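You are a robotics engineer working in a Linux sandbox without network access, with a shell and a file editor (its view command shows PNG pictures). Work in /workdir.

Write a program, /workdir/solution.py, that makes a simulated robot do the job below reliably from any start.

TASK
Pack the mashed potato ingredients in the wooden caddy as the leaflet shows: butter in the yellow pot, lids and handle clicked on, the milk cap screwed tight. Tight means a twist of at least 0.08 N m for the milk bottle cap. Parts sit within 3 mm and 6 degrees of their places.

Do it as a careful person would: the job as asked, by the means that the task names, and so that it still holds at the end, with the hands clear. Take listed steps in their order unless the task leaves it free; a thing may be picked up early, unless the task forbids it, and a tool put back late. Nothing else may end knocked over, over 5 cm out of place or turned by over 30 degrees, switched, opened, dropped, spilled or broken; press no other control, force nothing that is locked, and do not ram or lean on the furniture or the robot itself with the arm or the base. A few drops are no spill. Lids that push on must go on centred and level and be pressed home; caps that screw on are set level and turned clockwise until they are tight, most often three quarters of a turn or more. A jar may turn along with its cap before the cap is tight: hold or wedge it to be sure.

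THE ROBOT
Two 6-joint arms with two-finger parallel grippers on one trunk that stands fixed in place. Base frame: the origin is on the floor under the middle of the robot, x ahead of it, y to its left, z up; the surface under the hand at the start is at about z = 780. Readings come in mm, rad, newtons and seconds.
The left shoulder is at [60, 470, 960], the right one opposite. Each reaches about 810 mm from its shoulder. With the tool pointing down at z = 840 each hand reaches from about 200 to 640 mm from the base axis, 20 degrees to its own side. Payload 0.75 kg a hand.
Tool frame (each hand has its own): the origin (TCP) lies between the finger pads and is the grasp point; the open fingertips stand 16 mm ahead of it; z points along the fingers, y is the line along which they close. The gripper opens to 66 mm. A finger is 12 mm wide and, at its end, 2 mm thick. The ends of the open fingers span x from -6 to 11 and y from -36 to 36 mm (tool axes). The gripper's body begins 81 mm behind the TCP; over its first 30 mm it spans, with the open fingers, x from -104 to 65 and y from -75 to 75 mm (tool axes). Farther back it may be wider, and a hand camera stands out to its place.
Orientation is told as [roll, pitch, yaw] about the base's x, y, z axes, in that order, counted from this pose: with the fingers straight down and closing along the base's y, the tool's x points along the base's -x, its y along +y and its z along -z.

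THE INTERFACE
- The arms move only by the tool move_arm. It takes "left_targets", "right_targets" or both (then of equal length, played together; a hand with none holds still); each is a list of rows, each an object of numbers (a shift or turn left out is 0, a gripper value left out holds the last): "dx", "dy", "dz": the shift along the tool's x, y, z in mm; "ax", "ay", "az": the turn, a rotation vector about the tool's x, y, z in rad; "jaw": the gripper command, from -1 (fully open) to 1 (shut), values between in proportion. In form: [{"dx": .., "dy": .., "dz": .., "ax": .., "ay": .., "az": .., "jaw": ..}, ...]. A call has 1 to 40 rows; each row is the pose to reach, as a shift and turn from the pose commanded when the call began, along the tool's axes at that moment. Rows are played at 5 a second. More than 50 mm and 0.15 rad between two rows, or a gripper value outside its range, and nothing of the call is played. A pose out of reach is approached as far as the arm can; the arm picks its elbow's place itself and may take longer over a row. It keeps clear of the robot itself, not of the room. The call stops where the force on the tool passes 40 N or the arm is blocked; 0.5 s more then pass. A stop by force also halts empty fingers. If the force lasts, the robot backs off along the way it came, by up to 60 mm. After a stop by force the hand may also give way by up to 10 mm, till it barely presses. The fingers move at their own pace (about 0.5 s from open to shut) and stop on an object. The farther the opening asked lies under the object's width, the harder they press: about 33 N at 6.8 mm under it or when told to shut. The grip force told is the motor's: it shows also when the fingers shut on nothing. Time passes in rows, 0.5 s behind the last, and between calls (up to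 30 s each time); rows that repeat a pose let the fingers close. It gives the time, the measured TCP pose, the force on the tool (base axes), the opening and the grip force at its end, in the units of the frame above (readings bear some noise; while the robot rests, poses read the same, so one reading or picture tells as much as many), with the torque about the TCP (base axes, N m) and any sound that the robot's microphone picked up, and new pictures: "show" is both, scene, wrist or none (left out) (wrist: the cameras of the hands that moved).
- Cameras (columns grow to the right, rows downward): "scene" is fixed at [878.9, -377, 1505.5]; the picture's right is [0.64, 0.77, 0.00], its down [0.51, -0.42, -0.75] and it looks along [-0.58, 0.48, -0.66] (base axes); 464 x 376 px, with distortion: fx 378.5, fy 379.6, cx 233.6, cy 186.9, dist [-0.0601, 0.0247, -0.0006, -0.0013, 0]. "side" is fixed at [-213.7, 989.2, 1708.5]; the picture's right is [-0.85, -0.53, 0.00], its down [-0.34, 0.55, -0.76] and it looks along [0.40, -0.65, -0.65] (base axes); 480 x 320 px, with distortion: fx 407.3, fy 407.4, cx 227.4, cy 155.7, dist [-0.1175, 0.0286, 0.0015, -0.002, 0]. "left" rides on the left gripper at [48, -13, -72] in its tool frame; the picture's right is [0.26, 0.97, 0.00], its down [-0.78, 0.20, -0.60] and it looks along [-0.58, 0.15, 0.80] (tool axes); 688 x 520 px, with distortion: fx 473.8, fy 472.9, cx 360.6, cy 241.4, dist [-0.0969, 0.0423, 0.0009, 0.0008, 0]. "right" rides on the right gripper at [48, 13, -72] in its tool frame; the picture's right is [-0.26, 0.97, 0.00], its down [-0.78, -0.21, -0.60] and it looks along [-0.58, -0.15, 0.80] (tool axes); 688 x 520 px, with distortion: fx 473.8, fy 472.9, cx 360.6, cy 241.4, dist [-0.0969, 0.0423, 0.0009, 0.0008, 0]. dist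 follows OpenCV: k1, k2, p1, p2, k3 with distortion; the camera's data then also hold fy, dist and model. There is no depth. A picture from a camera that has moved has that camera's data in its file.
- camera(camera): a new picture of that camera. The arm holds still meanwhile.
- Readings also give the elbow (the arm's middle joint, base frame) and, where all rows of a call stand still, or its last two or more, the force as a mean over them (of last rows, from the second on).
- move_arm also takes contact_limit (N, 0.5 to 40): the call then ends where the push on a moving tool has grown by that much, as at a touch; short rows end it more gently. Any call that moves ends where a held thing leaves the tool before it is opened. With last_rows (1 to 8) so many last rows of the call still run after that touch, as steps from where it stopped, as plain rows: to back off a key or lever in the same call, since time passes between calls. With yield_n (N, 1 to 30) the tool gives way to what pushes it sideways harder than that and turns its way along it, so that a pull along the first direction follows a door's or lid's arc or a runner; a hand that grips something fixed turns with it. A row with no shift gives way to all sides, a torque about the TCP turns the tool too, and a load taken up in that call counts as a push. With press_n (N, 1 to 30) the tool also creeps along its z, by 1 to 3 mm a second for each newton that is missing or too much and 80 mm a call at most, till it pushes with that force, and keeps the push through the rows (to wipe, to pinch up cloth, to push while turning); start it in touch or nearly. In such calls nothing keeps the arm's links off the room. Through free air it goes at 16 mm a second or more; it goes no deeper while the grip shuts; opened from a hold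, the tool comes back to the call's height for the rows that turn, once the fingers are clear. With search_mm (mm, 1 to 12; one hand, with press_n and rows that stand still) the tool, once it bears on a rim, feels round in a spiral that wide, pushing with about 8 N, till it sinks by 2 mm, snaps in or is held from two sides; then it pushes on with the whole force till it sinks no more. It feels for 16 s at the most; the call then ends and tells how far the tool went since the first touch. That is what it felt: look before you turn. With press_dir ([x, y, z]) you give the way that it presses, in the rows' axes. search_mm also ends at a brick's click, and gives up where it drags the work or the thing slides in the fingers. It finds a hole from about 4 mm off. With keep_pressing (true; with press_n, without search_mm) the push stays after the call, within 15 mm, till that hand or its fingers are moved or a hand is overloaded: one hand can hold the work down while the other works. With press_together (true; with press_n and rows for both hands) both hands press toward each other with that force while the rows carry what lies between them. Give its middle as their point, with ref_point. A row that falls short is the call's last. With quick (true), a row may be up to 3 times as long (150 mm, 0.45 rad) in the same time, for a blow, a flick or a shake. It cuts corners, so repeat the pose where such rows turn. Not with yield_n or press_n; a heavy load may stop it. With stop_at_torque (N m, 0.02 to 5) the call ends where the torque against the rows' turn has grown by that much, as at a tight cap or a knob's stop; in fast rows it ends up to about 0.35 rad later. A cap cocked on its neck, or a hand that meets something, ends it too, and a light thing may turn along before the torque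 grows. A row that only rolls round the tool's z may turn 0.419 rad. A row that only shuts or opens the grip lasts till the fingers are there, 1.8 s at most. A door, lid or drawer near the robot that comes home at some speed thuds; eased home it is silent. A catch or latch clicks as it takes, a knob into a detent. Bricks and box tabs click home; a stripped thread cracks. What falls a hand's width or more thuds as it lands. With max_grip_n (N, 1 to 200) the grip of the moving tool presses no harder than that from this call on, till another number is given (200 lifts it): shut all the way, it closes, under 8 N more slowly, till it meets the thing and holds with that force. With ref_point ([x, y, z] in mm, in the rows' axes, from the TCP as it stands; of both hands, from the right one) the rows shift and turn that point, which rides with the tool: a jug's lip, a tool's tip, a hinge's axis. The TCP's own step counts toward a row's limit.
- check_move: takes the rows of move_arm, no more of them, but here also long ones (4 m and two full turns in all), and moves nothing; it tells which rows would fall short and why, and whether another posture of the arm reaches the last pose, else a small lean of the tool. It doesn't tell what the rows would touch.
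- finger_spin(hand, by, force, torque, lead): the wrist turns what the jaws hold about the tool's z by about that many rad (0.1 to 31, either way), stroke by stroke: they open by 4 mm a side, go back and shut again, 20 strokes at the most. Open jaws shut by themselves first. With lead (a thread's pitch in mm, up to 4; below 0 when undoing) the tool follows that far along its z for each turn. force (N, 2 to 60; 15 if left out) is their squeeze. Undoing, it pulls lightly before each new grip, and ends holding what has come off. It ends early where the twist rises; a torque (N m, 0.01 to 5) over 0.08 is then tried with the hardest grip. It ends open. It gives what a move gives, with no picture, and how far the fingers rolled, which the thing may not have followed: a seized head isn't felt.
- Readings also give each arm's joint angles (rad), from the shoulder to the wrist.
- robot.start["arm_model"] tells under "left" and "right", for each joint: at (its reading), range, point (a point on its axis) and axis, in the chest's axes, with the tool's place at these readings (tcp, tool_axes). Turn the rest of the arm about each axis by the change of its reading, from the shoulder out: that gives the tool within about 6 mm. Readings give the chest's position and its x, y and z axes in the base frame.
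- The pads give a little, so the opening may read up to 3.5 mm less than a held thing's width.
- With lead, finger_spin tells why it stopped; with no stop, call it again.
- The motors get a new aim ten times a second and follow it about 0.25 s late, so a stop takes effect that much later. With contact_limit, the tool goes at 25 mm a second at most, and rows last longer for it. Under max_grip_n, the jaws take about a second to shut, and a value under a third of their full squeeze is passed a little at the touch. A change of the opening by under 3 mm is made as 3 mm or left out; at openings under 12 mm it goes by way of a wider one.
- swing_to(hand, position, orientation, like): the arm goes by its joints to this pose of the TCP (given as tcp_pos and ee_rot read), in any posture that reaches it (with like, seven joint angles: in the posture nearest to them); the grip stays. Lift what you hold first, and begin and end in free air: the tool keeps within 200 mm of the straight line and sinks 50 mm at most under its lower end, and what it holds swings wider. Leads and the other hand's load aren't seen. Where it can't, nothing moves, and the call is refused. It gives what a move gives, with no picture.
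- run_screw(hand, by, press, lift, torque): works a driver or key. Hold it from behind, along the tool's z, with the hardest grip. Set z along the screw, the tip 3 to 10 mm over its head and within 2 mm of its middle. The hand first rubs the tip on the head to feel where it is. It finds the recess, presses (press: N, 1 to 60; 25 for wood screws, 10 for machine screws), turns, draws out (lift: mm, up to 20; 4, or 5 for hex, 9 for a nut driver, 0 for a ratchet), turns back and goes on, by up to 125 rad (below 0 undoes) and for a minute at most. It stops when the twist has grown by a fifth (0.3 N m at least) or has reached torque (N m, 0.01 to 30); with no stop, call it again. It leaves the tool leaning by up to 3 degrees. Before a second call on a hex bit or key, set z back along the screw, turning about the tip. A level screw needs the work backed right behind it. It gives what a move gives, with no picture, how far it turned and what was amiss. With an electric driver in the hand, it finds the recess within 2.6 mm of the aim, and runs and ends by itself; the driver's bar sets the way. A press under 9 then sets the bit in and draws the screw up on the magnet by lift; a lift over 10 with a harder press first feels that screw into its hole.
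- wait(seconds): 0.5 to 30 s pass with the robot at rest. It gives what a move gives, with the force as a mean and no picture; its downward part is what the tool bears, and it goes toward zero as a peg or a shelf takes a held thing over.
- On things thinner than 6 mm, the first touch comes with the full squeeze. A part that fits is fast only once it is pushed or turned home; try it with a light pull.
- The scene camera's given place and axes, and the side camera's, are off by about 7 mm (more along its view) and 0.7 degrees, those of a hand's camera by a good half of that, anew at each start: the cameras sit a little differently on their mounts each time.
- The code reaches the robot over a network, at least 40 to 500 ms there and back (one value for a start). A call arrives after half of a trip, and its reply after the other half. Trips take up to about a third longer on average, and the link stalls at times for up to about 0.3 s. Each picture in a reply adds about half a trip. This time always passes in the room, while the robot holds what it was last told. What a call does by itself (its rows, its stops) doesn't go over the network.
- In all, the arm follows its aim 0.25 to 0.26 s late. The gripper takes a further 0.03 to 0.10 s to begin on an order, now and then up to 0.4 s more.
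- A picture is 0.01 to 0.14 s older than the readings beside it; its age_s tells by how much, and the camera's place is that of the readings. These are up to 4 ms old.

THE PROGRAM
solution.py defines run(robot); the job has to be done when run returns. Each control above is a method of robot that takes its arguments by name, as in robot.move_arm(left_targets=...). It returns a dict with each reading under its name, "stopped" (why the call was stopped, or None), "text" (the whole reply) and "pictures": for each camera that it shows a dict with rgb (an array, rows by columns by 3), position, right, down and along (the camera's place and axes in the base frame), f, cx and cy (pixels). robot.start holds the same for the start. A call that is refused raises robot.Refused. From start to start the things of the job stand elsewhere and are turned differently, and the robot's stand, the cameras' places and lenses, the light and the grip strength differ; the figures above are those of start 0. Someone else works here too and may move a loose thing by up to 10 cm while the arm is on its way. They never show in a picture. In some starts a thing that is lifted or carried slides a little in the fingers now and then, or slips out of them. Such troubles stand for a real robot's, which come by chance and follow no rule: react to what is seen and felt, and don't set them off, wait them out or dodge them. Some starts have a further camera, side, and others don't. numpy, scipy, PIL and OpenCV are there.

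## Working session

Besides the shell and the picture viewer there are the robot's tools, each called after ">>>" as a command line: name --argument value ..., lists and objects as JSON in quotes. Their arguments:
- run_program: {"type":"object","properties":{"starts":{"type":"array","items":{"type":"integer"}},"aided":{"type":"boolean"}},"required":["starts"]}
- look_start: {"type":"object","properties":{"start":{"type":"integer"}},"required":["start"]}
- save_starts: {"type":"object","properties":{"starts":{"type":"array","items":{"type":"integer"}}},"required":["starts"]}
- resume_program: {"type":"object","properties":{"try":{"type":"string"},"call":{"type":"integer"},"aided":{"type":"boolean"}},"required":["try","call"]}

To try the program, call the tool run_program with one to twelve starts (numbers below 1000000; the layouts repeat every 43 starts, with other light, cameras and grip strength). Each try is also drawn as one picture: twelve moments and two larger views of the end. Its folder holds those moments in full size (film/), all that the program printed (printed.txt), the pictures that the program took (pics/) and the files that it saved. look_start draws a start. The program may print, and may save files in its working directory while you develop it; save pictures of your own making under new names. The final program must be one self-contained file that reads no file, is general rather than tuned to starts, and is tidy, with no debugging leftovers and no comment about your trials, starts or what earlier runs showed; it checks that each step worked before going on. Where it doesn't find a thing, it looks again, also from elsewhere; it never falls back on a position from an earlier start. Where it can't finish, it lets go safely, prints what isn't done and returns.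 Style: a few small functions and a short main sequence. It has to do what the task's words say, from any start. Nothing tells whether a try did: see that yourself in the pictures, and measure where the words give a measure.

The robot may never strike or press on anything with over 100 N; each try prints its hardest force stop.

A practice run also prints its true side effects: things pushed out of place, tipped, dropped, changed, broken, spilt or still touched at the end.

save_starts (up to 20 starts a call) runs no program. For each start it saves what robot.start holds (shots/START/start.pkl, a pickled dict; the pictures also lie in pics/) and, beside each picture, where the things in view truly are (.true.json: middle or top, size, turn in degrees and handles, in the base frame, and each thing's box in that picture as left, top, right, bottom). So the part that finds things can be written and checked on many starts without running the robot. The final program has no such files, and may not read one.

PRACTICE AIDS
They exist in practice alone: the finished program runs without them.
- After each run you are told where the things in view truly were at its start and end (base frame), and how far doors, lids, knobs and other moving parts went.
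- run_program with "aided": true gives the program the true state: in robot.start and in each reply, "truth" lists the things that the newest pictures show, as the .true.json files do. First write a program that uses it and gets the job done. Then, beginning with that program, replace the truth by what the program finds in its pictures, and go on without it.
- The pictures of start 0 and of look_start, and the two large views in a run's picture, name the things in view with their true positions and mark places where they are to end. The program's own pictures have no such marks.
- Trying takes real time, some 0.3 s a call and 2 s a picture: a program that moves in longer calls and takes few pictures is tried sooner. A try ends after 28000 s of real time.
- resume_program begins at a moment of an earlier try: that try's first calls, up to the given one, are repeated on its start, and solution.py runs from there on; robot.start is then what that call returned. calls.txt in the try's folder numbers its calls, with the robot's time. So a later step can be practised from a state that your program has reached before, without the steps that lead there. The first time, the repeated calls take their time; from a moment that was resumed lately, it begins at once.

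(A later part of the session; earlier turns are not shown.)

```bash
cd /workdir; cat src/f_move.py src/g_survey.py src/h_grip.py
```

```text
# ---------------------------------------------------------------- moving about

class Bench:
    """The two arms and the parts, as far as they are known."""

    def __init__(self, robot):
        self.robot, (self.caddy, *self.parts) = robot, kit()
        self.arms = [Arm(robot, "left"), Arm(robot, "right")]
        self.arms[0].other, self.arms[1].other = self.arms[::-1]

    def things(self, *ignored):
        """The parts that lie about, as (shape, pose) pairs."""
        held = [arm.held for arm in self.arms]
        return [part.body for part in [self.caddy, *self.parts] if part.pose is not None and part not in (*ignored, *held)]

    def obstacles(self, *ignored):
        return [(BOARD, np.eye(4)), (ROOM, np.eye(4))] + self.things(*ignored)


def cheapest(options, surcharge):
    """Of sorted (cost, option) pairs, the one that costs least with its surcharge."""
    best = np.inf, None
    for cost, option in options:
        if cost >= best[0]:
            break
        best = min(best, (cost + surcharge(option), option), key=first)
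    return best


def choices(options, surcharge, apart):
    """The cheapest of (cost, posture) pairs one after another, each that far (rad) from those before it."""
    options = sorted(options, key=first)
    while (q := cheapest(options, surcharge)[1]) is not None:
        yield q
        options = [option for option in options if np.abs(option[1] - q).max() > apart]


def raised(arm, q, height):
    """A posture above q with the tool at that height, drawn in towards the shoulder as far as reach demands."""
    T = arm.true(q)
    inward = unit((arm.base[:3, 3] - T[:3, 3]) * [1, 1, 0])
    for pull in (0, 15, 35, 60, 100, 150):
        above = arm.angles(shifted(T, max(height - T[2, 3], 0) * Z + pull * inward))
        if arm.room(above) >= min(arm.room(q) - 0.01, 0.05):
            return above
    return q


def upright(arm, q):
    """The posture near q, with the wrist where it is, in which the held part stands upright."""
    T, wrist = arm.true(q) @ arm.grasp, arm.forearm(q)[:3, 3]
    return arm.angles(pose(wrist, levelled(T, 0)[:3, :3] @ T[:3, :3].T) @ pose(-wrist) @ arm.true(q))


def route(bench, arm, goal):
    """Postures that lead up, across and down to the goal at the least height that keeps well clear, or None."""
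    bodies, ends = bench.obstacles() + arm.other.bodies, (arm.joints, goal)
    gaps = lambda dots: np.array([clearance(dots, [body], 25) for body in bodies])
    least = np.minimum(np.minimum(*(gaps(arm.dots(q)) for q in ends)) - 2, 8)
    level = arm.held and min((arm.true(q) @ arm.grasp)[2, 2] for q in ends) > 0.98

    def leg(a, b, margin):
        way = [upright(arm, q) if level else q for q in arm.arc(a, b)] if np.abs(a - b).max() > 1e-3 else []
        order = way[len(way) // 2:] + way[:len(way) // 2]
        return way if all((gaps(arm.dots(q)) > margin).all() for q in order) else None

    def exits(end):
        for change in np.random.default_rng(0).normal(0, 0.2, (120, 6)):
            q = raised(arm, upright(arm, end + change) if level else end + change, 120)
            if arm.room(q) > 0 and gaps(arm.dots(q)).min() > 20 and leg(end, q, least) is not None:
                yield q

    lifts = [[raised(arm, q, height) for q in ends] for height in (-100, 80, 105, 130, 160, 200, 260, 330)]
    odd_ways = ((least, detour, pair) for pair in zip(*map(exits, ends)) for detour in (0, 1))
    for margin, detour, (out, back) in chain(product((20, 10, least), (0, 1), lifts), odd_ways):
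        stops = [out, *[arm.home] * detour, back]
        legs = [(a, b, margin) for a, b in zip(stops, stops[1:])] + [(arm.joints, out, least), (back, goal, least)]
        ways = list(takewhile(lambda way: way is not None, (leg(*leg_ends) for leg_ends in legs)))
        if len(ways) == len(legs):
            return (ways[-2] + sum(ways[:-2], []) + ways[-1])[:-1] + [goal]
    return None


def travel(bench, arm, goal):
    way = route(bench, arm, goal) if np.abs(goal - arm.joints).max() > 0.01 else []
    if way is None:
        raise Trouble(f"the {arm.hand} hand finds no free way")
    arm.follow(way)


def park(bench, arm):
    if np.abs(arm.home - arm.joints).max() > 0.1:
        travel(bench, arm, arm.home)


def aim(bench, arm, target, distance, heading, dip=1.1, sights=np.zeros((0, 3)), covers=()):
    """Brings the camera near a wanted view of the target, where it sees the sights; headings count to the other side."""
    bodies, view = bench.obstacles() + arm.other.bodies, copy(arm.view)

    def surcharge(q):
        if arm.room(q) < 0.02 or clearance(arm.dots(q), bodies) < 15:
            return np.inf
        view.pose = arm.true(q) @ arm.mount
        hidden = (~view.sees(sights, [*covers, *arm.other.bodies])).sum() / max(len(sights), 1)
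        return 5 * hidden + (45 - clearance(arm.dots(q), arm.other.bodies, 45)) / 20

    changes = product(np.arange(-1.6, 1.7, 0.2), np.arange(-0.5, 0.31, 0.1), (0.9, 1, 1.15, 1.3, 1.5))
    options = [(abs(swing) + 1.5 * abs(nod) + 3 * abs(scale - 1),
                arm.angles(camera_pose(arm, np.array(target), distance * scale, swing - arm.side * heading, dip + nod)))
               for swing, nod, scale in changes]
    for q in islice(choices(options, surcharge, 0.3), 4):
        with suppress(Trouble):
            return travel(bench, arm, q)
    raise Trouble(f"the {arm.hand} hand cannot look at {np.round(target)}")


def caddy_guesses(bench, view):
    """Ever wider sets of poses at which to look for the caddy."""
    here = levelled(bench.caddy.pose, 0)
    yield [here]
    yield [shifted(here, by) for by in corners((-10, 0, 10), (-10, 0, 10), [0])]
    if np.linalg.norm((view.pose - here)[:3, 3]) > 250:
        yield [levelled(search_caddy(view), 0)]


def track(bench, view, covers=()):
    """Follows the caddy, which slides when it is touched, and with it all that is packed; tells whether it is seen."""
    dividers = [part for part in bench.parts if part.packed and part.kind == "divider"]
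    shape = sum((part.shape.moved(part.place) for part in dividers), CADDY)
    doubt, bodies = spread(3, 3, 1.5, 0.005, 0.005, 0.02), [*bench.things(bench.caddy, *dividers), *covers]
    for guesses in caddy_guesses(bench, view):
        fit = max((Search(shape, T, doubt, [view], bodies) for T in guesses), key=lambda fit: fit.quality)
        note(view, 'track', bench.caddy, fit)  # dev
        if fit.quality > 0.55 and fit.count > 40:
            move_caddy(bench, fit.pose)
            return True
    return False


def move_caddy(bench, T):
    change, bench.caddy.pose = T @ inverse(bench.caddy.pose), T
    for part in bench.parts:
        if part.packed:
            part.pose = change @ part.pose


def look(arm):
    """A new picture, with what the hands hide in it."""
    view = arm.snap()
    view.covers = arm.other.bodies
    return view


def find_caddy(bench, arm):
    """Finds the camera's mount and the caddy, from one view after another until one fits."""
    views = [arm.view]
    for distance, heading in ((470, 0.9), (400, 0.6), (430, 1.1), (380, 0.2), (450, 0.7), (350, 0.9)):
        aim(bench, arm, (0, 0, 0), distance, heading)
        views.append(arm.snap())
        arm.base = inverse(search_caddy(views[-1])) @ arm.base
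        if len(views) > 2 and fit_mount(arm, views) and locate(arm, views[-1], [], 3):
            return
    raise Trouble(f"the {arm.hand} camera does not find the caddy")


# ---------------------------------------------------------------- surveying the table

CLOSE_UPS = [((40, -40), 200, 0.9), ((20, 0), 200, 0.0), ((0, -20), 200, 1.7)]
SURVEY = [((0, 0), 340, 0.0), ((0, 20), 330, 1.5), ((0, 190), 370, 0.7), ((10, 320), 390, 1.5), ((-10, 440), 370, 1.3),
          ((-40, 420), 380, 0.0), ((-30, 230), 380, 0.0), ((60, 380), 370, 0.6)]
EASIEST_FIRST = ["lid", "pot", "cube", "bottle", "cap", "shaker", "top"]


def survey(bench, arm, stops):
    """Pictures of the arm's own side of the table; they calibrate the arm as long as nothing is packed."""
    park(bench, arm.other)
    arm.set_jaws(OPEN)
    views = []
    for (x, y), distance, heading in stops:
        aim(bench, arm, (x, arm.side * y, 0), distance, heading, 1.15 if distance > 250 else 0.95)
        views.append(look(arm))
        if not any(part.packed for part in bench.parts):
            locate(arm, views[-1], bench.things(bench.caddy))
        views[-1].balance([bench.caddy.body])
    return views


def seek(bench, part, views, ys, enough):
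    """Takes the likeliest place for a part between two values of y as its pose, if it scores enough."""
    for view in views:
        view.mask = view.clear(bench.things(part, bench.caddy))
    bodies = bench.things(part) + [(BOARD, np.eye(4))]
    score, T = best_rest(part, views, bodies, ys, False)
    if score < 0.6 and part.height > 40:
        score, T = max((score, T), best_rest(part, views, bodies, ys, True), key=first)
    print('    seek', part.name, '%.2f' % score, T is not None and fmt([*T[:3, 3], np.degrees(np.arccos(T[2, 2]))]))  # dev
    part.pose = T if score > enough else None
    return score > enough


def find_parts(bench, arm):
    """Surveys one side of the table for the parts that belong there."""
    views = survey(bench, arm, SURVEY)
    lost = [part for part in bench.parts if part.pose is None and part.side == arm.side]
    for part in sorted(lost, key=lambda part: (EASIEST_FIRST.index(part.kind), part.name)):
        seek(bench, part, views, (-20 * arm.side, 540 * arm.side), 0.4)


def find_again(bench, part):
    """Looks for a part round the place where it was last known to be, then on both sides of the table."""
    if not isinstance(part, Round):
        raise Trouble(f"the {part.name} is lost")
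    for x, y, _ in part.missed[-1:]:
        arm = bench.arms[int(y < 0)]
        views = survey(bench, arm, [((x, abs(y)), 340, heading) for heading in (0, 0.75, 1.5)])
        if seek(bench, part, views, (y - 140, y + 140), 0.52):
            return
    for arm in bench.arms[::part.side]:
        if seek(bench, part, survey(bench, arm, SURVEY), (-120 * arm.side, 600 * arm.side), 0.42):
            return
    raise Trouble(f"the {part.name} is not to be seen")


# ---------------------------------------------------------------- choosing a grip

Carry = namedtuple("Carry", "cost arm grip start end")


def reaches(arm, twins, grip, rise, turning=False):
    """Pairs of a cost and one of a part's twin poses at which the arm can hold it by this grip, cheapest first."""
    found = []
    for twin in twins:
        tool = twin @ grip
        q = arm.angles(tool)
        others = [shifted(tool, rise * Z)] + [twin @ pose(axes=turn(spin * Z)) @ grip for spin in (0.5, -0.5) * turning]
        room = arm.room(q) > 0 and min(arm.room(q), *(arm.room(arm.angles(T)) for T in others))
        if room > 0:
            found.append((2 * (1 + tool[2, 2]) + 0.1 * q[3] ** 2 + 0.04 * q[5] ** 2 + 10 * max(0.35 - room, 0) ** 2, twin))
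    return sorted(found, key=first)


def crowding(arm, part, T, grip, gap, bodies):
    """A cost for how near the hand comes to other things when it takes or leaves the part at T."""
    tool, fingers = T @ grip, finger_dots(round(min(gap, OPEN)))
    tools = [tool, tool @ pose(-20 * Z), tool @ pose(-45 * Z), shifted(tool, 20 * Z)]
    blades = np.vstack([apply(T, fingers) for T in tools])
    hand = np.vstack([apply(T, PALM_DOTS) for T in tools] + [apply(arm.forearm(arm.angles(tool)), FOREARM_DOTS)])
    if (blades[:, 2] - ground(blades)).min() < -0.5:
        return np.inf
    free = min(clearance(blades[blades[:, 2] > ground(blades) + 7], bodies, 7),
               clearance(hand, bodies + [(part.shape, T)], 20) / 2 - 2)
    return 1.5 / free - 1.5 / 7 if free > 0.5 else np.inf


def stance(bench, arm, part, start, end):
    """The cheapest way for an arm to carry a part between two poses."""
    bodies = bench.obstacles(part, part.seat if part.kind == "cube" else None)
    options, best = [], Carry(np.inf, arm, None, start, end)
    starts = [(strain, spins(start @ lean, part.spin_steps[0])) for strain, lean in part.leans]
    for (cost, grip), (strain, twins) in product(part.grips(), starts):
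        picks = reaches(arm, twins, grip, 25)
        drops = picks and reaches(arm, spins(end, part.spin_steps[1]), grip, part.depth + 15, part.kind == "cap")
        if drops:
            options.append((cost + strain + picks[0][0] + drops[0][0], cost + strain, grip, picks, drops))
    for bound, cost, grip, picks, drops in takewhile(lambda option: option[0] < best.cost, sorted(options, key=first)):
        pick = cheapest(picks, lambda T: crowding(arm, part, T, grip, part.width + 14, bodies))
        if cost + pick[0] + drops[0][0] < best.cost:
            drop = cheapest(drops, lambda T: crowding(arm, part, T, grip, part.width + part.opening, bodies))
            best = min(best, Carry(cost + pick[0] + drop[0], arm, grip, pick[1], drop[1]), key=first)
    return best


def best_stance(bench, part, start, end):
    return min((stance(bench, arm, part, start, end) for arm in bench.arms), key=first)


def stretch(bench, *poses):
    """How far beyond its easy reach the better placed arm has to go for all these poses."""
    return max(min(max(np.linalg.norm((T - arm.base)[:2, 3]) for T in poses) for arm in bench.arms) - 560, 0)


def stations(bench, part, start, end, lying=False):
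    """Free places on the board where a part can be put down on its way between two poses, the handiest first."""
    axes = [turn(spin * Z) for spin in (np.arange(4) * np.pi / 4 if part.kind == "divider" else [0])]
    if lying:
        axes = [turn(heading * Z) @ turn(-np.pi / 2 * Y) for heading in (0.7, -0.7)]
    bodies, found = bench.obstacles(part), []
    for x, y, R in product(range(-102, 160, 20), range(-400, 401, 25), axes):
        dots = apply(pose([x, y, 0], R), part.dots)
        if (ground(dots) == 0).all() and clearance(dots * [1, 1, 0] + 20 * Z, bodies, 19) > 13:
            found.append(pose([x, y, lying * part.width / 2], R))
    way = lambda A, B: np.hypot(stretch(bench, A, B), np.linalg.norm((A - B)[:2, 3]) / 6) ** 2
    return sorted(found, key=lambda T: way(start, T) + way(T, end))


def plan(bench, part):
    """The next carry: straight to the part's place if that is handy, else to a station; tells which of the two."""
    direct = best_stance(bench, part, part.pose, part.goal)
    if direct.cost < 2.5 or part.kind == "handle":
        return direct, True
    relays = [(direct.cost - 1, direct, True)]
    for k, station in enumerate(stations(bench, part, part.pose, part.goal)[:60]):
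        carry = best_stance(bench, part, part.pose, station)
        if carry.cost < min(relays, key=first)[0]:
            relays.append((carry.cost + best_stance(bench, part, station, part.goal).cost, carry, False))
        if min(relays, key=first)[0] < 1.5 + k / 10:
            break
    if min(relays, key=first)[0] == np.inf and part.pose[2, 2] < 0.3:
        turns = [best_stance(bench, part, part.pose, T) for T in stations(bench, part, part.pose, part.goal, True)[:12]]
        relays += [(carry.cost, carry, False) for carry in turns]
    return min(relays, key=first)[1:]
```

```bash
cd /workdir; cat src/i_carry.py src/j_fit.py src/k_pack.py
```

```text
# ---------------------------------------------------------------- taking and leaving parts

def hover(bench, arm, part, grip):
    """Brings the open hand over the part, where its camera sees it well."""
    bodies, lead = bench.obstacles(), part.height - part.hold + 28
    for back, aside in product((lead, lead + 20, lead - 12), (15, 0, 30, -15)):
        q = arm.angles(part.pose @ grip @ pose([aside, 0, -back]))
        if arm.room(q) > 0 and clearance(arm.dots(q), bodies) > 4:
            return travel(bench, arm, q)
    raise Trouble(f"the {arm.hand} hand cannot get over the {part.name}")


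def spot(bench, part, view):
    """Measures the pose of a resting part in a view; tells whether it is there."""
    doubt, guesses = rest_doubt(part.pose, 3), [part.pose]
    if not isinstance(part, Round):
        doubt = spread(3, 3, 1, 0.01, 0.005, 0.02)
        guesses += [part.pose @ from_twist([x, y, 0, 0, 0, yaw]) for x, y, yaw in corners((-7, 7), (-12, 0, 12), (-0.1, 0, 0.1))]
    inside = part.kind == "cube" and part.packed
    bodies = bench.obstacles(part, part.seat) + [(POT_WALL, part.seat.pose)] if inside else bench.obstacles(part)
    doubt = doubt + spread(0, 0, 0.5 if part.packed else 1.5, 0, 0, 0)
    fit = max((Search(part.shape, T, doubt, [view], bodies) for T in guesses), key=lambda fit: fit.quality * fit.found)
    note(view, 'spot', part, fit)  # dev
    if fit.found:
        part.pose = fit.pose
    return fit.found


def clasp(arm, part, grip):
    """Closes the hand on a part whose pose has just been measured."""
    tool = part.pose @ grip
    before = tool @ pose(-(part.height - part.hold + 12) * Z)
    arm.reach(before, gap=part.width + 14)
    arm.trim(before, 1.5)
    arm.reach(tool, 4)
    arm.trim(tool, 1.2)
    arm.set_jaws(0, max_grip_n=part.squeeze)
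    tell('grip', to_twist(inverse(tool) @ arm.tool), arm)  # dev
    if not fills(arm, part):
        withdraw(arm, part)
        raise Trouble(f"the fingers missed the {part.name}")
    grasp = inverse(arm.tool) @ part.pose
    centre = apply(grasp, apply(grip, PAD))
    square = np.cross(grasp[:3, :3] @ grip[:3, 1], Y) * (part.kind in ("divider", "cube"))
    arm.held, arm.grasp = part, pose(centre * [1, 0, 1], turn(square)) @ pose(-centre) @ grasp


def fills(arm, part):
    """Whether the fingers stand as they do on this part."""
    return part.width - 2.5 - 0.12 * part.width < arm.gap < part.width + 2.5


def take(bench, part, carry):
    """Looks at a part from close by and grips it; gives the arm that holds it."""
    arm, lean = carry.arm, inverse(part.pose) @ carry.start
    if carry.grip is not None:
        park(bench, arm.other)
        arm.set_jaws(OPEN)
        hover(bench, arm, part, lean @ carry.grip)
        view = look(arm)
        if (not part.packed or track(bench, view)) and spot(bench, part, view):
            part.pose, arm.heard = part.pose @ lean, ""
            clasp(arm, part, carry.grip)
            return arm
    if isinstance(part, Round) and not part.packed:
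        part.lose(part.pose)
    raise Trouble(f"the {part.name} is not where it was, or out of reach")


def withdraw(arm, part):
    arm.set_jaws(part.width + part.opening)
    arm.reach(arm.tool @ pose(-(part.height - part.hold + 20) * Z), 4)
    arm.set_jaws(OPEN)


def release(arm):
    part, arm.held = arm.held, None
    part.pose = arm.tool @ arm.grasp
    withdraw(arm, part)


def lift_to(bench, arm, end):
    """Lifts the held part clear and carries it to above a pose."""
    part = arm.held
    arm.reach(shifted(arm.tool, (20 if isinstance(part, Round) else 32) * Z), 4)
    travel(bench, arm, arm.angles(shifted(end, (part.depth + 15) * Z) @ inverse(arm.grasp)))


def set_down(arm, end):
    bring(arm, end, 8, 2.5)
    bring(arm, end, 0, step=2)
    arm.bear([arm.joints], -2 * Z)
    part = arm.held
    release(arm)
    part.pose = end


def watch(bench, arm, views):
    """Measures in views of the hand at rest how the part sits in it, and where its seat is; tells whether it could."""
    part, guess, fits = arm.held, arm.tool @ arm.grasp, []
    for view in views:
        if not track(bench, view, [(part.shape, guess)]):
            return False
        view.pose = inverse(bench.caddy.pose) @ view.pose
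    for view in views:
        view.pose = bench.caddy.pose @ view.pose
    doubt = in_outer_frame(inverse(arm.grasp) @ pose(PAD), spread(1.5, 0.5 if view is arm.view else 1, 2, 0.015, 0.04, 0.012))
    for scale in (1, 2.5, 5):
        fit = Search(part.shape, guess, doubt * scale ** 2, views, bench.things())
        for v in views: note(v, 'held' if v is view else None, part, fit, guess)  # dev
        fits += [(fit.quality - 0.015 * scale, fit.pose)] * int(fit.found)
        if fit.found and fit.quality > 0.7:
            break
    if fits:
        arm.grasp = inverse(arm.tool) @ max(fits, key=first)[1]
    view.covers.append((part.shape, arm.tool @ arm.grasp))
    return bool(fits) and (part.seat is bench.caddy or spot(bench, part.seat, view))


def vantages(bench, arm):
    """Postures near the present one from which the hand's camera sees the caddy and the seat past the held part."""
    part, view, bodies = arm.held, copy(arm.view), bench.obstacles() + arm.other.bodies
    view.fingers = finger_shape(arm.gap)

    def surcharge(q):
        if arm.room(q) < 0 or clearance(arm.dots(q), bodies) < min(clearance(arm.dots(arm.joints), bodies), 8):
            return np.inf
        view.pose, covers = arm.true(q) @ arm.mount, [(part.shape, arm.true(q) @ arm.grasp)]
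        counts = [len(view.shown(*thing.body, bench.things(thing) + covers)) for thing in (bench.caddy, part.seat)]
        return 3 * np.maximum(1 - np.divide(counts, (100, 55)), 0).sum()

    shifts = corners(range(-75, 76, 25), range(-75, 76, 25), (0, 25, 60))
    return choices([(np.linalg.norm(by) / 100, arm.angles(shifted(arm.tool, by))) for by in shifts], surcharge, 0.08)


def sight(bench, arm):
    """Measures the held part and its place with the hand's own camera; gives the place, turned as the part is."""
    start = arm.joints
    for q in islice(vantages(bench, arm), 3):
        travel(bench, arm, q)
        if watch(bench, arm, [look(arm)]):
            travel(bench, arm, start)
            return facing(arm, arm.held.goal)
    raise Trouble(f"the {arm.held.name} or its place is not to be seen")


def facing(arm, place):
    """That place, upright and turned as the held part is."""
    return pose(place[:3, 3], levelled(arm.tool @ arm.grasp, 0)[:3, :3])


def bring(arm, goal, height, tolerance=np.inf, step=4):
    """Brings the held part to that height above a goal."""
    tool = shifted(goal, height * Z) @ inverse(arm.grasp)
    arm.reach(tool, step)
    arm.trim(tool, tolerance, tries=5 * (tolerance < np.inf))
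    at('at %.0f' % height, arm, goal)  # dev


def rub(arm, place, start, end, wander):
    """Lowers the held part slowly while it wanders, so that it drops into the opening it meets."""
    tool = lambda numbers: place(*numbers) @ inverse(arm.grasp)
    arm.reach(tool(start), 3)
    arm.trim(tool(start), 1.5, 60, 2)
    arm.play([arm.angles(tool(numbers)) for numbers in start + SHARES * np.subtract(end, start) + wander])


# ---------------------------------------------------------------- fitting parts

SHARES = np.linspace(0, 1, 36)[1:, None]
SWAY = (0.4 + 0.6 * SHARES) * np.sin(7 * np.pi * SHARES)
SPIRAL = SHARES * np.c_[np.cos(8 * np.pi * SHARES), np.sin(8 * np.pi * SHARES)]


def askew(part, along, first_across, first_height, second_across, second_height):
    """A long part's pose in its goal's frame, from a shift along it and the places of its two ends."""
    ends = np.array([[along, first_across, first_height], [along, second_across, second_height]])
    _, yaw, pitch = (ends[0] - ends[1]) / (2 * part.half)
    return pose(ends.mean(0), turn([0, -pitch, yaw]))


def divider_move(part, first_end, second_end):
    """Start, end and wander of a divider's next rub, by its ends' heights: the crossing, each end in turn, then down."""
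    now = (0, 0, first_end, 0, second_end)
    if not part.slots[0] and first_end + second_end > 68:
        return (0, 0, 41, 0, 41), (0, 0, 29, 0, 29), SWAY * (2, 5, 0, 5, 0)
    if first_end > 21:
        return np.minimum(now, (-2.5, 0, 27, 0, 32)), (2.5, 0, 17, 0, 28), SWAY * (0, 7, 0, 0, 0)
    if second_end > 21:
        return (2.5, 0, 18, 0, min(second_end + 2, 29)), (4, 0, 16, 0, 13), SWAY * (0, 2, 0, 8, 0)
    return now, (0, 0, -5, 0, -5), SWAY * (0, 2, 0, 2, 0)


def handle_move(part, first_end, second_end):
    """The same for the handle: one leg after the other, then down."""
    now = (0, 0, first_end, 0, second_end)
    if first_end > 19:
        return (-1, 0, 26, 0, 34), (-1, 0, 14, 0, 27), 4 * SPIRAL @ np.eye(2, 5)
    if second_end > 19:
        return now, (0, 0, 12, 0, 11), SWAY * (0, 0, 0, 8, 0)
    return now, (0, 0, 0, 0, 0), SWAY * (0, 1, 0, 1, 0)


def observe(bench, eye, part, headings):
    """Views of a long part above its place, taken by the free hand's camera along these headings."""
    sights = apply(part.goal, corners(np.linspace(-part.half, part.half, 6), [0], np.linspace(28, part.height + 25, 4)))
    for heading in headings:
        aim(bench, eye, sights.mean(0) - 25 * Z, 245 + 0.55 * part.height, heading, 0.8, sights)
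        yield look(eye)


def ends_of(arm, part):
    """The goal of a held long part and its ends' misses; the first end is the lower one, or the one nearer the arm."""
    tip = lambda T: apply(T, part.half * X)
    held = min(spins(arm.tool @ arm.grasp, np.pi), key=lambda T: 30 * tip(T)[2] + np.linalg.norm(tip(T) - arm.base[:3, 3]))
    arm.grasp = inverse(arm.tool) @ held
    goal, tips = max(spins(part.goal, np.pi), key=lambda T: T[:3, 0] @ held[:3, 0]), np.outer([part.half, -part.half], X)
    return goal, apply(inverse(goal) @ held, tips) - tips


def slot_in(bench, arm, part, move, slack):
    """Works a long part into its place, while the other hand watches its ends; lifts it where it sticks."""
    upward, lowest, stuck, headings = arm.grasp[:3, 2], np.inf, 0, np.array([0.3, 1.3])
    for attempt in range(24):
        headings = headings[::-1]
        if not watch(bench, arm, list(observe(bench, arm.other, part, headings))):
            headings = np.array([0.3, 1.3]) + 0.5 * np.cos(2 * attempt)
            continue
        goal, ends = ends_of(arm, part)
        heights, astray = ends[:, 2], ((np.abs(ends[:, :2]).max(1) > 6) & (ends[:, 2] < 18)).any()
        stuck, lowest = (stuck + 1) * (heights.sum() > lowest - 3), min(lowest, heights.sum())
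        print('   ends', np.round(ends[0], 1), np.round(ends[1], 1))  # dev
        if heights.max() < slack + 1.5 * stuck and not astray:
            return
        if angle_between(upward, arm.grasp[:3, 2]) > 0.3:
            break
        if stuck > 2 or astray:
            arm.reach(shifted(arm.tool, (part.depth + 6 - heights.min()) * Z), 3)
            lowest = np.inf
        else:
            rub(arm, lambda *numbers: goal @ askew(part, *numbers), *move(part, *heights))
    raise Trouble(f"the {part.name} does not go in")


def fit_divider(bench, arm, part):
    slot_in(bench, arm, part, divider_move, 3)
    drift = levelled(bench.caddy.pose, 0)
    if strides(np.eye(4), drift, 7, 0.05) > 1:
        arm.reach(inverse(drift) @ arm.tool, 2)
        move_caddy(bench, np.eye(4))
        watch(bench, arm, [look(arm.other)])


def push_home(bench, arm, part):
    """Presses the held part till it snaps: in the grip, then, harder than the grip can hold, with the fingertips."""
    if arm.press((8, 14, 19)):
        return
    release(arm)
    tips = pose(apply(part.goal, (part.height + 2) * Z), arm.tool[:3, :3]) @ pose(-TIP)
    arm.set_jaws(5)
    arm.reach(shifted(tips, 12 * Z))
    arm.trim(shifted(tips, 12 * Z), 1.5)
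    with suppress(Trouble):
        arm.reach(tips, 2)
        arm.press((20, 26, 31, 36, 42))
    arm.reach(shifted(tips, 25 * Z))
    arm.set_jaws(OPEN)
    if "snap" not in arm.heard:
        raise Trouble(f"the {part.name} does not snap home")
    part.pose = part.goal


def fit_handle(bench, arm, part):
    slot_in(bench, arm, part, handle_move, 7)
    park(bench, arm.other)
    push_home(bench, arm, part)


def fit_lid(bench, arm, part):
    goal = sight(bench, arm)
    bring(arm, goal, 11, 0.8)
    bring(arm, goal, 0, step=2.5)
    push_home(bench, arm, part)


def fit_pot(bench, arm, part):
    bring(arm, sight(bench, arm), part.depth + 8, 2.5)


def fit_butter(bench, arm, part):
    goal = sight(bench, arm)
    fingers = apply(inverse(arm.grasp), finger_shape(part.width + part.opening).dots(2))
    lowest = part.seat.height - part.place[2, 3] - fingers[np.hypot(*fingers[:, :2].T) > 21, 2].min()
    bring(arm, goal, part.depth + 8, 1)
    bring(arm, goal, lowest + 1, 1, 2.5)


def settle(bench, arm, rest):
    """Rubs the held part into its ring or over its neck, till it rests at that height above its goal."""
    for radius in (1.5, 3, 2, 4, 3):
        goal = shifted(sight(bench, arm), rest * Z)
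        bring(arm, goal, 14, 1)
        rub(arm, lambda *by: shifted(goal, by), (0, 0, 11), (0, 0, 3), radius * SPIRAL @ np.eye(2, 3))
        bring(arm, goal, -1)
        if (arm.tool @ arm.grasp - goal)[2, 3] < 5:
            return goal
        bring(arm, goal, 22)
    raise Trouble(f"the {arm.held.name} does not settle")


def fit_shaker(bench, arm, part):
    bring(arm, sight(bench, arm), part.depth + 8)
    bring(arm, facing(arm, part.goal), 17)
    settle(bench, arm, 0)


def sweep(bench, arm, place):
    """The postures before and after a place, clockwise, through which the hand can turn what it holds there."""
    bodies = bench.obstacles(arm.held.seat) + arm.other.bodies
    free = lambda q: arm.room(q) > -0.03 and clearance(arm.dots(q), bodies) > 5
    posture = lambda spin: arm.angles(place @ pose(axes=turn(spin * Z)) @ inverse(arm.grasp))
    back, on = (list(takewhile(free, map(posture, side * np.arange(0.05, 1.3, 0.1)))) for side in (1, -1))
    return back[::-1], on


def fit_cap(bench, arm, part):
    """Turns the cap on in strokes, with the bottle pressed down and wedged in a corner, till the twist stays high."""
    if not part.seated(arm.tool @ arm.grasp):
        goal = settle(bench, arm, 3)
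        arm.bear([arm.joints] + sweep(bench, arm, goal)[1], -6 * Z)
    corner = facing(arm, part.seat.goal @ shifted(part.place, (-10, 10, 1)))
    bring(arm, corner, 1)
    stroke, turns, tight = sum(sweep(bench, arm, corner), []), 0, 0
    while tight < 2:
        if turns > 4 or len(stroke) < 5:
            raise Trouble("the cap does not get tight")
        arm.set_jaws(part.width + 10)
        arm.play([q for q in stroke[::-1] if q[5] < arm.joints[5]] + stroke[:1])
        arm.trim(arm.true(stroke[0]), 1.5)
        arm.set_jaws(0)
        if not fills(arm, part):
            raise Trouble("the cap has come off")
        twist = arm.bear(stroke, (-2.5, 2.5, -13 if turns < 2.2 else -18))
        turns, tight = turns + 0.1 * len(stroke) / (2 * np.pi), (tight + 1) * (twist > 0.125)
        print('    stroke', len(stroke), 'turns %.2f twist %.2f' % (turns, twist), arm.gap, arm.heard)  # dev


FITS = {"divider": fit_divider, "pot": fit_pot, "cube": fit_butter, "lid": fit_lid, "bottle": fit_pot, "cap": fit_cap,
        "shaker": fit_shaker, "top": fit_lid, "handle": fit_handle}


# ---------------------------------------------------------------- packing

TOLERANCES = {"pot": 4, "lid": 1.8, "bottle": 4, "cap": 1.8}


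def home_of(part):
    """Where a part belongs once all that is under it stands in its place."""
    return home_of(part.seat) @ part.place if part.seat else part.pose


def leave(arm, part):
    """Lets go of a part; a loose one is first stood, with what it is fastened to, in the middle of its cell."""
    if part.kind in TOLERANCES:
        bring(arm, facing(arm, home_of(part)), 1.5, 0.8)
    release(arm)


def deliver(bench, part):
    """Carries a part to its place, or to a station on the way."""
    if part.pose is None:
        find_again(bench, part)
    carry, direct = plan(bench, part)
    print(part.name, carry.arm.hand, direct, 'cost %.2f' % carry.cost, carry.grip is not None and 'tilt %.0f' % np.degrees(np.arccos(-carry.grip[2, 2])), 't%.0f' % carry.arm.reply['time'], 'call', bench.robot.n + bench.robot.n0)  # dev
    arm = take(bench, part, carry)
    if not (direct and part.kind == "cap" and part.seated(part.pose)):
        lift_to(bench, arm, carry.end)
    if not direct:
        return set_down(arm, carry.end)
    FITS[part.kind](bench, arm, part)
    part.packed = True
    if arm.held:
        leave(arm, part)
    part.pose = levelled(part.pose, part.goal[2, 3]) if isinstance(part, Round) else part.goal


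def close_views(bench, part):
    """Views of a packed part: from a hand that is near it already, then from several sides."""
    top = apply(part.pose, circle(part.width / 2, part.height, 8)[:, :3])
    for arm in bench.arms:
        if np.linalg.norm((arm.tool - part.pose)[:3, 3]) < 100:
            yield look(arm)
    for side, heading in product((part.side, -part.side), (0.8, 0)):
        arm = bench.arms[side < 0]
        park(bench, arm.other)
        aim(bench, arm, top.mean(0), 210, heading, 1.2, top, bench.things(part, part.seat))
        yield look(arm)


def offset(bench, part):
    """How far a packed part is seen to stand from its place."""
    for view in close_views(bench, part):
        if track(bench, view) and spot(bench, part, view):
            if part.kind in ("lid", "cap", "top"):
                part.seat.pose = part.pose @ inverse(part.place)
            print('    off', part.name, fmt((part.pose - home_of(part))[:3, 3])); truth(bench, part)  # dev
            return np.linalg.norm((part.pose - home_of(part))[:2, 3])
    part.lose(part.pose)
    raise Trouble(f"the {part.name} is not seen in its place")


def let_go(bench, arm):
    """Frees a hand after a mishap: what it still holds is left at its place, or else stood on the board."""
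    part, grip, here = arm.held, inverse(arm.grasp), arm.tool @ arm.grasp
    if not fills(arm, part):
        arm.held = None
        return part.lose(here)
    if part.seated(here):
        return release(arm)
    ends = [part.pose] if part.kind == "handle" else stations(bench, part, here, here)
    for end in (T for station in ends for T in spins(station, part.spin_steps[1])):
        if reaches(arm, [end], grip, part.depth + 15) and crowding(arm, part, end, grip, part.width + 14, bench.obstacles()) < 1:
            lift_to(bench, arm, end)
            return set_down(arm, end)
    raise Trouble(f"there is no place to put the {part.name} down")


def free_hands(bench):
    for arm in bench.arms:
        if arm.held:
            let_go(bench, arm)


def recover(bench, arm):
    """Frees the hands after a mishap and sees where the caddy stands."""
    with suppress(Trouble):
        free_hands(bench)
        track(bench, *survey(bench, arm, [(bench.caddy.pose[:2, 3] * [1, arm.side], 340, 0.7)]))


def pack(bench, part):
    """Works on a part till it is seen to sit in its place, and clears up after each mishap."""
    for attempt in range(12):
        try:
            free_hands(bench)
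            if not part.packed:
                deliver(bench, part)
            elif not isinstance(part, Round) or offset(bench, part) < TOLERANCES.get(part.kind, 8) + 0.1 * attempt:
                return
            else:
                leave(take(bench, part, best_stance(bench, part, part.pose, part.pose)), part)
        except Trouble as trouble:
            print("Trying again:", trouble)
            recover(bench, bench.arms[part.side < 0])
    raise Trouble(f"the {part.name} does not come to sit in its place")


def get_ready(bench):
    for arm in bench.arms:
        arm.follow(arm.arc(arm.joints, arm.home))
    for arm in bench.arms:
        find_caddy(bench, arm)
        find_parts(bench, arm)
        park(bench, arm)
    for arm in bench.arms[::-1]:
        survey(bench, arm, CLOSE_UPS)


def finish(bench):
    with suppress(Trouble):
        free_hands(bench)
    for arm in bench.arms:
        with suppress(Trouble):
            park(bench, arm)


def run(robot):
    bench = Bench(robot)
    *contents, handle = bench.parts
    closures = [part for part in contents if part.kind in ("lid", "cap", "top")]
    try:
        get_ready(bench)
        for part in contents + closures + [handle] + closures:
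            pack(bench, part)
        print("The caddy is packed.")
    except Trouble as trouble:
        print(f"Given up: {trouble}. Not packed:", ", ".join(part.name for part in bench.parts if not part.packed) or "nothing")
    finish(bench)
```

```bash
cd /workdir; cat lg.sh seg.sh cl.py rp.py; ls runs | tail -12; nproc; free -m
```

```text
#!/bin/bash
for d in runs/$1_start${2:-*}; do echo; echo "== $d"; grep -v '^    \(at\|track\|held\|press\|spot\|grip\|seek\|TRUE\|off\|stroke\)' $d/printed.txt | uniq | awk '/^   ends/{gsub(/[\[\]]/," "); printf " (%.0f|%.0f,%.0f|%.0f,%.0f)",$2,$3,$4,$6,$7; next} {printf "\n%s",$0}' | sed 's/ True cost//; s/Trying again:/  !/' | cut -c1-600 | head -${3:-70}; done
#!/bin/bash
# seg.sh RUN start 'regex' [lines]: the log from the first line matching regex
f=runs/$1_start$2/dev.txt; [ -f $f ] || f=runs/$1_start$2/printed.txt
awk -v p="$3" '$0~p{f=1} f' $f | head -${4:-20} | cut -c1-${5:-170}
from dv import *
import sys
L=loadlog.load(rundir(sys.argv[1]),False)
for k in range(int(sys.argv[2]),int(sys.argv[3])):
    n,kw,o=L[k]; h='right' if 'right_targets' in kw else 'left'; rows=kw[h+'_targets']
    print(k,h[0],len(rows),kw.get('show') or '',kw.get('max_grip_n') or '',o[h+'_tcp_pos'],np.round(o[h+'_force']),o[h+'_finger_gap'],o[h+'_finger_force'],o.get('heard') or '',(o['stopped'] or '')[:60])
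def path(f): return '/workdir/src/'+f if not f.startswith(('/','t_')) and f[1]=='_' else f
def rep(f,a,b):
    f=path(f); s=open(f).read(); assert s.count(a)==1,(f,s.count(a),a); open(f,'w').write(s.replace(a,b))
def cut(f,a,b,new):
    f=path(f); s=open(f).read(); i=s.index(a); j=s.index(b,i) if b else len(s); open(f,'w').write(s[:i]+new+s[j:])
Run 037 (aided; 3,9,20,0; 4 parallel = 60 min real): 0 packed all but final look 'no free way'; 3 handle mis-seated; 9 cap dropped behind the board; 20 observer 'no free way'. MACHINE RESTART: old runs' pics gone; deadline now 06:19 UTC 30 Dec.
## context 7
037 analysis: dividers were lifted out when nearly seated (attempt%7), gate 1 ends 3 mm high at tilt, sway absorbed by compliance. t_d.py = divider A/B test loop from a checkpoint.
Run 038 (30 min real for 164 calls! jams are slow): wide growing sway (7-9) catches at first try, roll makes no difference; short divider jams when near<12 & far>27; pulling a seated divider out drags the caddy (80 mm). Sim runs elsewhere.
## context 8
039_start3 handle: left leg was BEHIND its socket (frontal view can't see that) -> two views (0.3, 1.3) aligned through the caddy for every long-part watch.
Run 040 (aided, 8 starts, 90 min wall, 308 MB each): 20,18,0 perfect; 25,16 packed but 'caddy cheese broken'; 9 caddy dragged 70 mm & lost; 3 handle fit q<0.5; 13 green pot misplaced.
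039_start16
039_start20
039_start3
039_start9
040_start0
040_start13
040_start16
040_start18
040_start20
040_start25
040_start3
040_start9
2
               total        used        free      shared  buff/cache   available
Mem:            3984         353        3241          13         622        3631
Swap:              0           0           0
```

```bash
cd /workdir; ./seg.sh 040 13 'green pot' 70 | cut -c1-220
```

```text
    seek green pot 0.56 [-64.5 289.4 0.5 0.2]
    seek purple pot 0.61 [-48.2 399.4 0.6 0.1]
    seek yellow pot 0.68 [41.1 374.4 0.4 0.2]
    seek butter 0.74 [25.2 289.5 -0.3 0.6]
    seek milk bottle 0.61 [-55.1 -194.9 0.5 0.2]
    seek milk cap 0.62 [-52.3 -449.6 -11.3 0.3]
    seek pepper 0.62 [13.6 -462.3 -11.8 0.5]
    seek salt 0.63 [-10.2 -320.3 1.1 0.1]
    seek pepper top 0.68 [-72.2 -320.2 0.2 0.2]
    seek salt top 0.62 [-110.7 -484.3 -11.4 0.1]
long divider right True cost 1.60 tilt 15 t222 call 64
    spot long divider q0.76 n176 [-0.2 0.7 -0.2 0.1 -0.1 0.0]
    grip [0.1 0.1 -0.7 -0.2 0.0 -0.1] F [3.9 0.6 -0.3] gap 3.9 
    track caddy q0.76 n341 [-0.4 1.1 0.2 0.1 0.1 -0.0]
    track caddy q0.80 n199 [0.2 -0.7 -0.4 -0.4 -0.1 -0.2]
    held long divider q0.69 n404 [0.3 -0.8 -0.5 -0.4 -0.4 -0.5]
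    held long divider q0.69 n404 [0.4 -0.8 -0.5 -0.4 -0.4 -0.5]
    held long divider q0.53 n392 [-0.0 -8.1 -0.5 -0.3 8.1 -0.7]
   ends [-2.4 -1.5 39.7] [-2.4 -1.2 42.9]
    track caddy q0.77 n208 [-0.8 1.6 -0.2 0.5 0.2 1.0]
    track caddy q0.78 n357 [-0.3 0.6 0.6 -0.3 -0.2 -0.4]
    held long divider q0.66 n415 [-0.2 0.6 0.4 0.7 0.3 0.7]
    held long divider q0.66 n414 [-0.2 0.6 0.4 0.7 0.3 0.7]
    held long divider q0.49 n437 [-2.1 0.6 1.1 -0.4 1.2 -1.5]
   ends [ 0.1 -0.9 18.3] [ 0.3 -3.8 28.4]
    track caddy q0.80 n254 [-2.2 5.7 0.2 0.0 0.0 -0.8]
    track caddy q0.78 n233 [0.1 -1.0 -0.3 0.0 -0.0 0.4]
    held long divider q0.66 n412 [-0.5 -0.6 0.0 -0.6 0.1 -0.3]
    held long divider q0.66 n411 [-0.5 -0.6 0.0 -0.6 0.1 -0.3]
    held long divider q0.56 n412 [-0.6 -6.9 -0.0 -0.6 0.1 -0.4]
   ends [-1.4  0.4 16.1] [-1.4  0.3 17.9]
    track caddy q0.79 n275 [2.7 -0.4 0.1 0.1 0.2 0.4]
    track caddy q0.74 n290 [0.6 0.8 0.1 -0.2 -0.1 -0.3]
    held long divider q0.73 n383 [1.0 0.6 0.6 -0.5 -0.5 -0.2]
   ends [-0.9  0.2  0.1] [-0.9  0.7 -0.1]
    track caddy q0.74 n294 [-2.1 4.3 0.0 0.0 0.0 -0.0]
    held long divider q0.78 n162 [0.2 -1.1 0.6 -0.9 0.1 0.2]
left short divider right True cost 0.43 tilt 15 t368 call 112
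    spot left short divider q0.71 n102 [0.0 -11.3 -0.4 0.0 -0.1 -0.1]
    grip [-0.5 0.7 0.1 0.0 -0.0 -0.0] F [0.7 -0.1 0.0] gap 3.9 
    track caddy q0.75 n375 [-0.3 -0.3 -0.5 0.2 0.0 0.0]
    track caddy q0.65 n490 [-1.1 0.3 0.8 -0.3 -0.1 0.1]
    held left short divider q0.40 n285 [1.2 0.5 1.4 -0.6 -0.9 1.0]
    held left short divider q0.48 n293 [0.2 3.3 -0.6 0.2 0.9 -1.0]
    held left short divider q0.45 n289 [0.1 4.3 0.1 2.3 0.1 -0.9]
    track caddy q0.66 n503 [1.1 0.4 -0.3 0.1 -0.1 -0.1]
    track caddy q0.73 n469 [0.2 -0.5 -0.3 -0.0 0.1 -0.1]
    held left short divider q0.51 n311 [4.8 -0.6 -0.0 0.0 -0.2 0.8]
    held left short divider q0.52 n312 [4.9 -0.7 -0.1 0.4 -0.3 1.3]
    held left short divider q0.70 n307 [11.8 -0.7 -0.1 1.2 -0.0 -0.7]
   ends [-12.4  -2.1  55.5] [-12.4  -0.1  56.2]
    track caddy q0.73 n415 [-0.5 -0.2 0.2 -0.0 0.0 -0.0]
    track caddy q0.72 n391 [0.1 -0.6 0.1 -0.0 -0.0 -0.0]
    held left short divider q0.68 n295 [-0.8 0.0 0.4 -0.2 0.6 0.2]
    held left short divider q0.68 n295 [-0.8 -0.0 0.4 -0.3 0.6 0.3]
    held left short divider q0.68 n295 [-0.8 -0.1 0.4 -0.4 0.6 0.3]
   ends [ 0.4 -1.4 33.2] [ 0.4 -2.8 32.2]
    track caddy q0.65 n391 [-1.0 0.6 0.4 0.1 0.0 0.7]
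    track caddy q0.77 n423 [-0.4 0.2 -0.1 0.0 0.1 -0.2]
    held left short divider q0.62 n304 [-0.2 0.5 -0.5 -0.6 -0.1 0.5]
    held left short divider q0.64 n291 [-0.9 0.1 -0.7 -1.0 -0.9 2.0]
    held left short divider q0.62 n304 [-0.3 0.3 -0.5 -1.2 -0.2 0.6]
   ends [-0.8  3.1 18.5] [ 0.  -0.9 33. ]
    track caddy q0.76 n402 [-5.5 1.7 -0.2 -0.0 -0.0 -2.4]
    track caddy q0.77 n427 [-0.1 0.4 0.3 -0.1 0.1 -0.1]
    held left short divider q0.61 n299 [1.1 -0.5 0.5 0.2 -0.6 -0.5]
    held left short divider q0.61 n298 [1.0 -0.4 0.6 0.5 -0.4 -0.6]
    held left short divider q0.61 n298 [1.0 -0.3 0.6 0.6 -0.4 -0.7]
   ends [-0.6  3.  15.9] [-0.5 -0.4 14.9]
    track caddy q0.72 n487 [-0.6 4.3 0.0 0.1 -0.0 -1.1]
```

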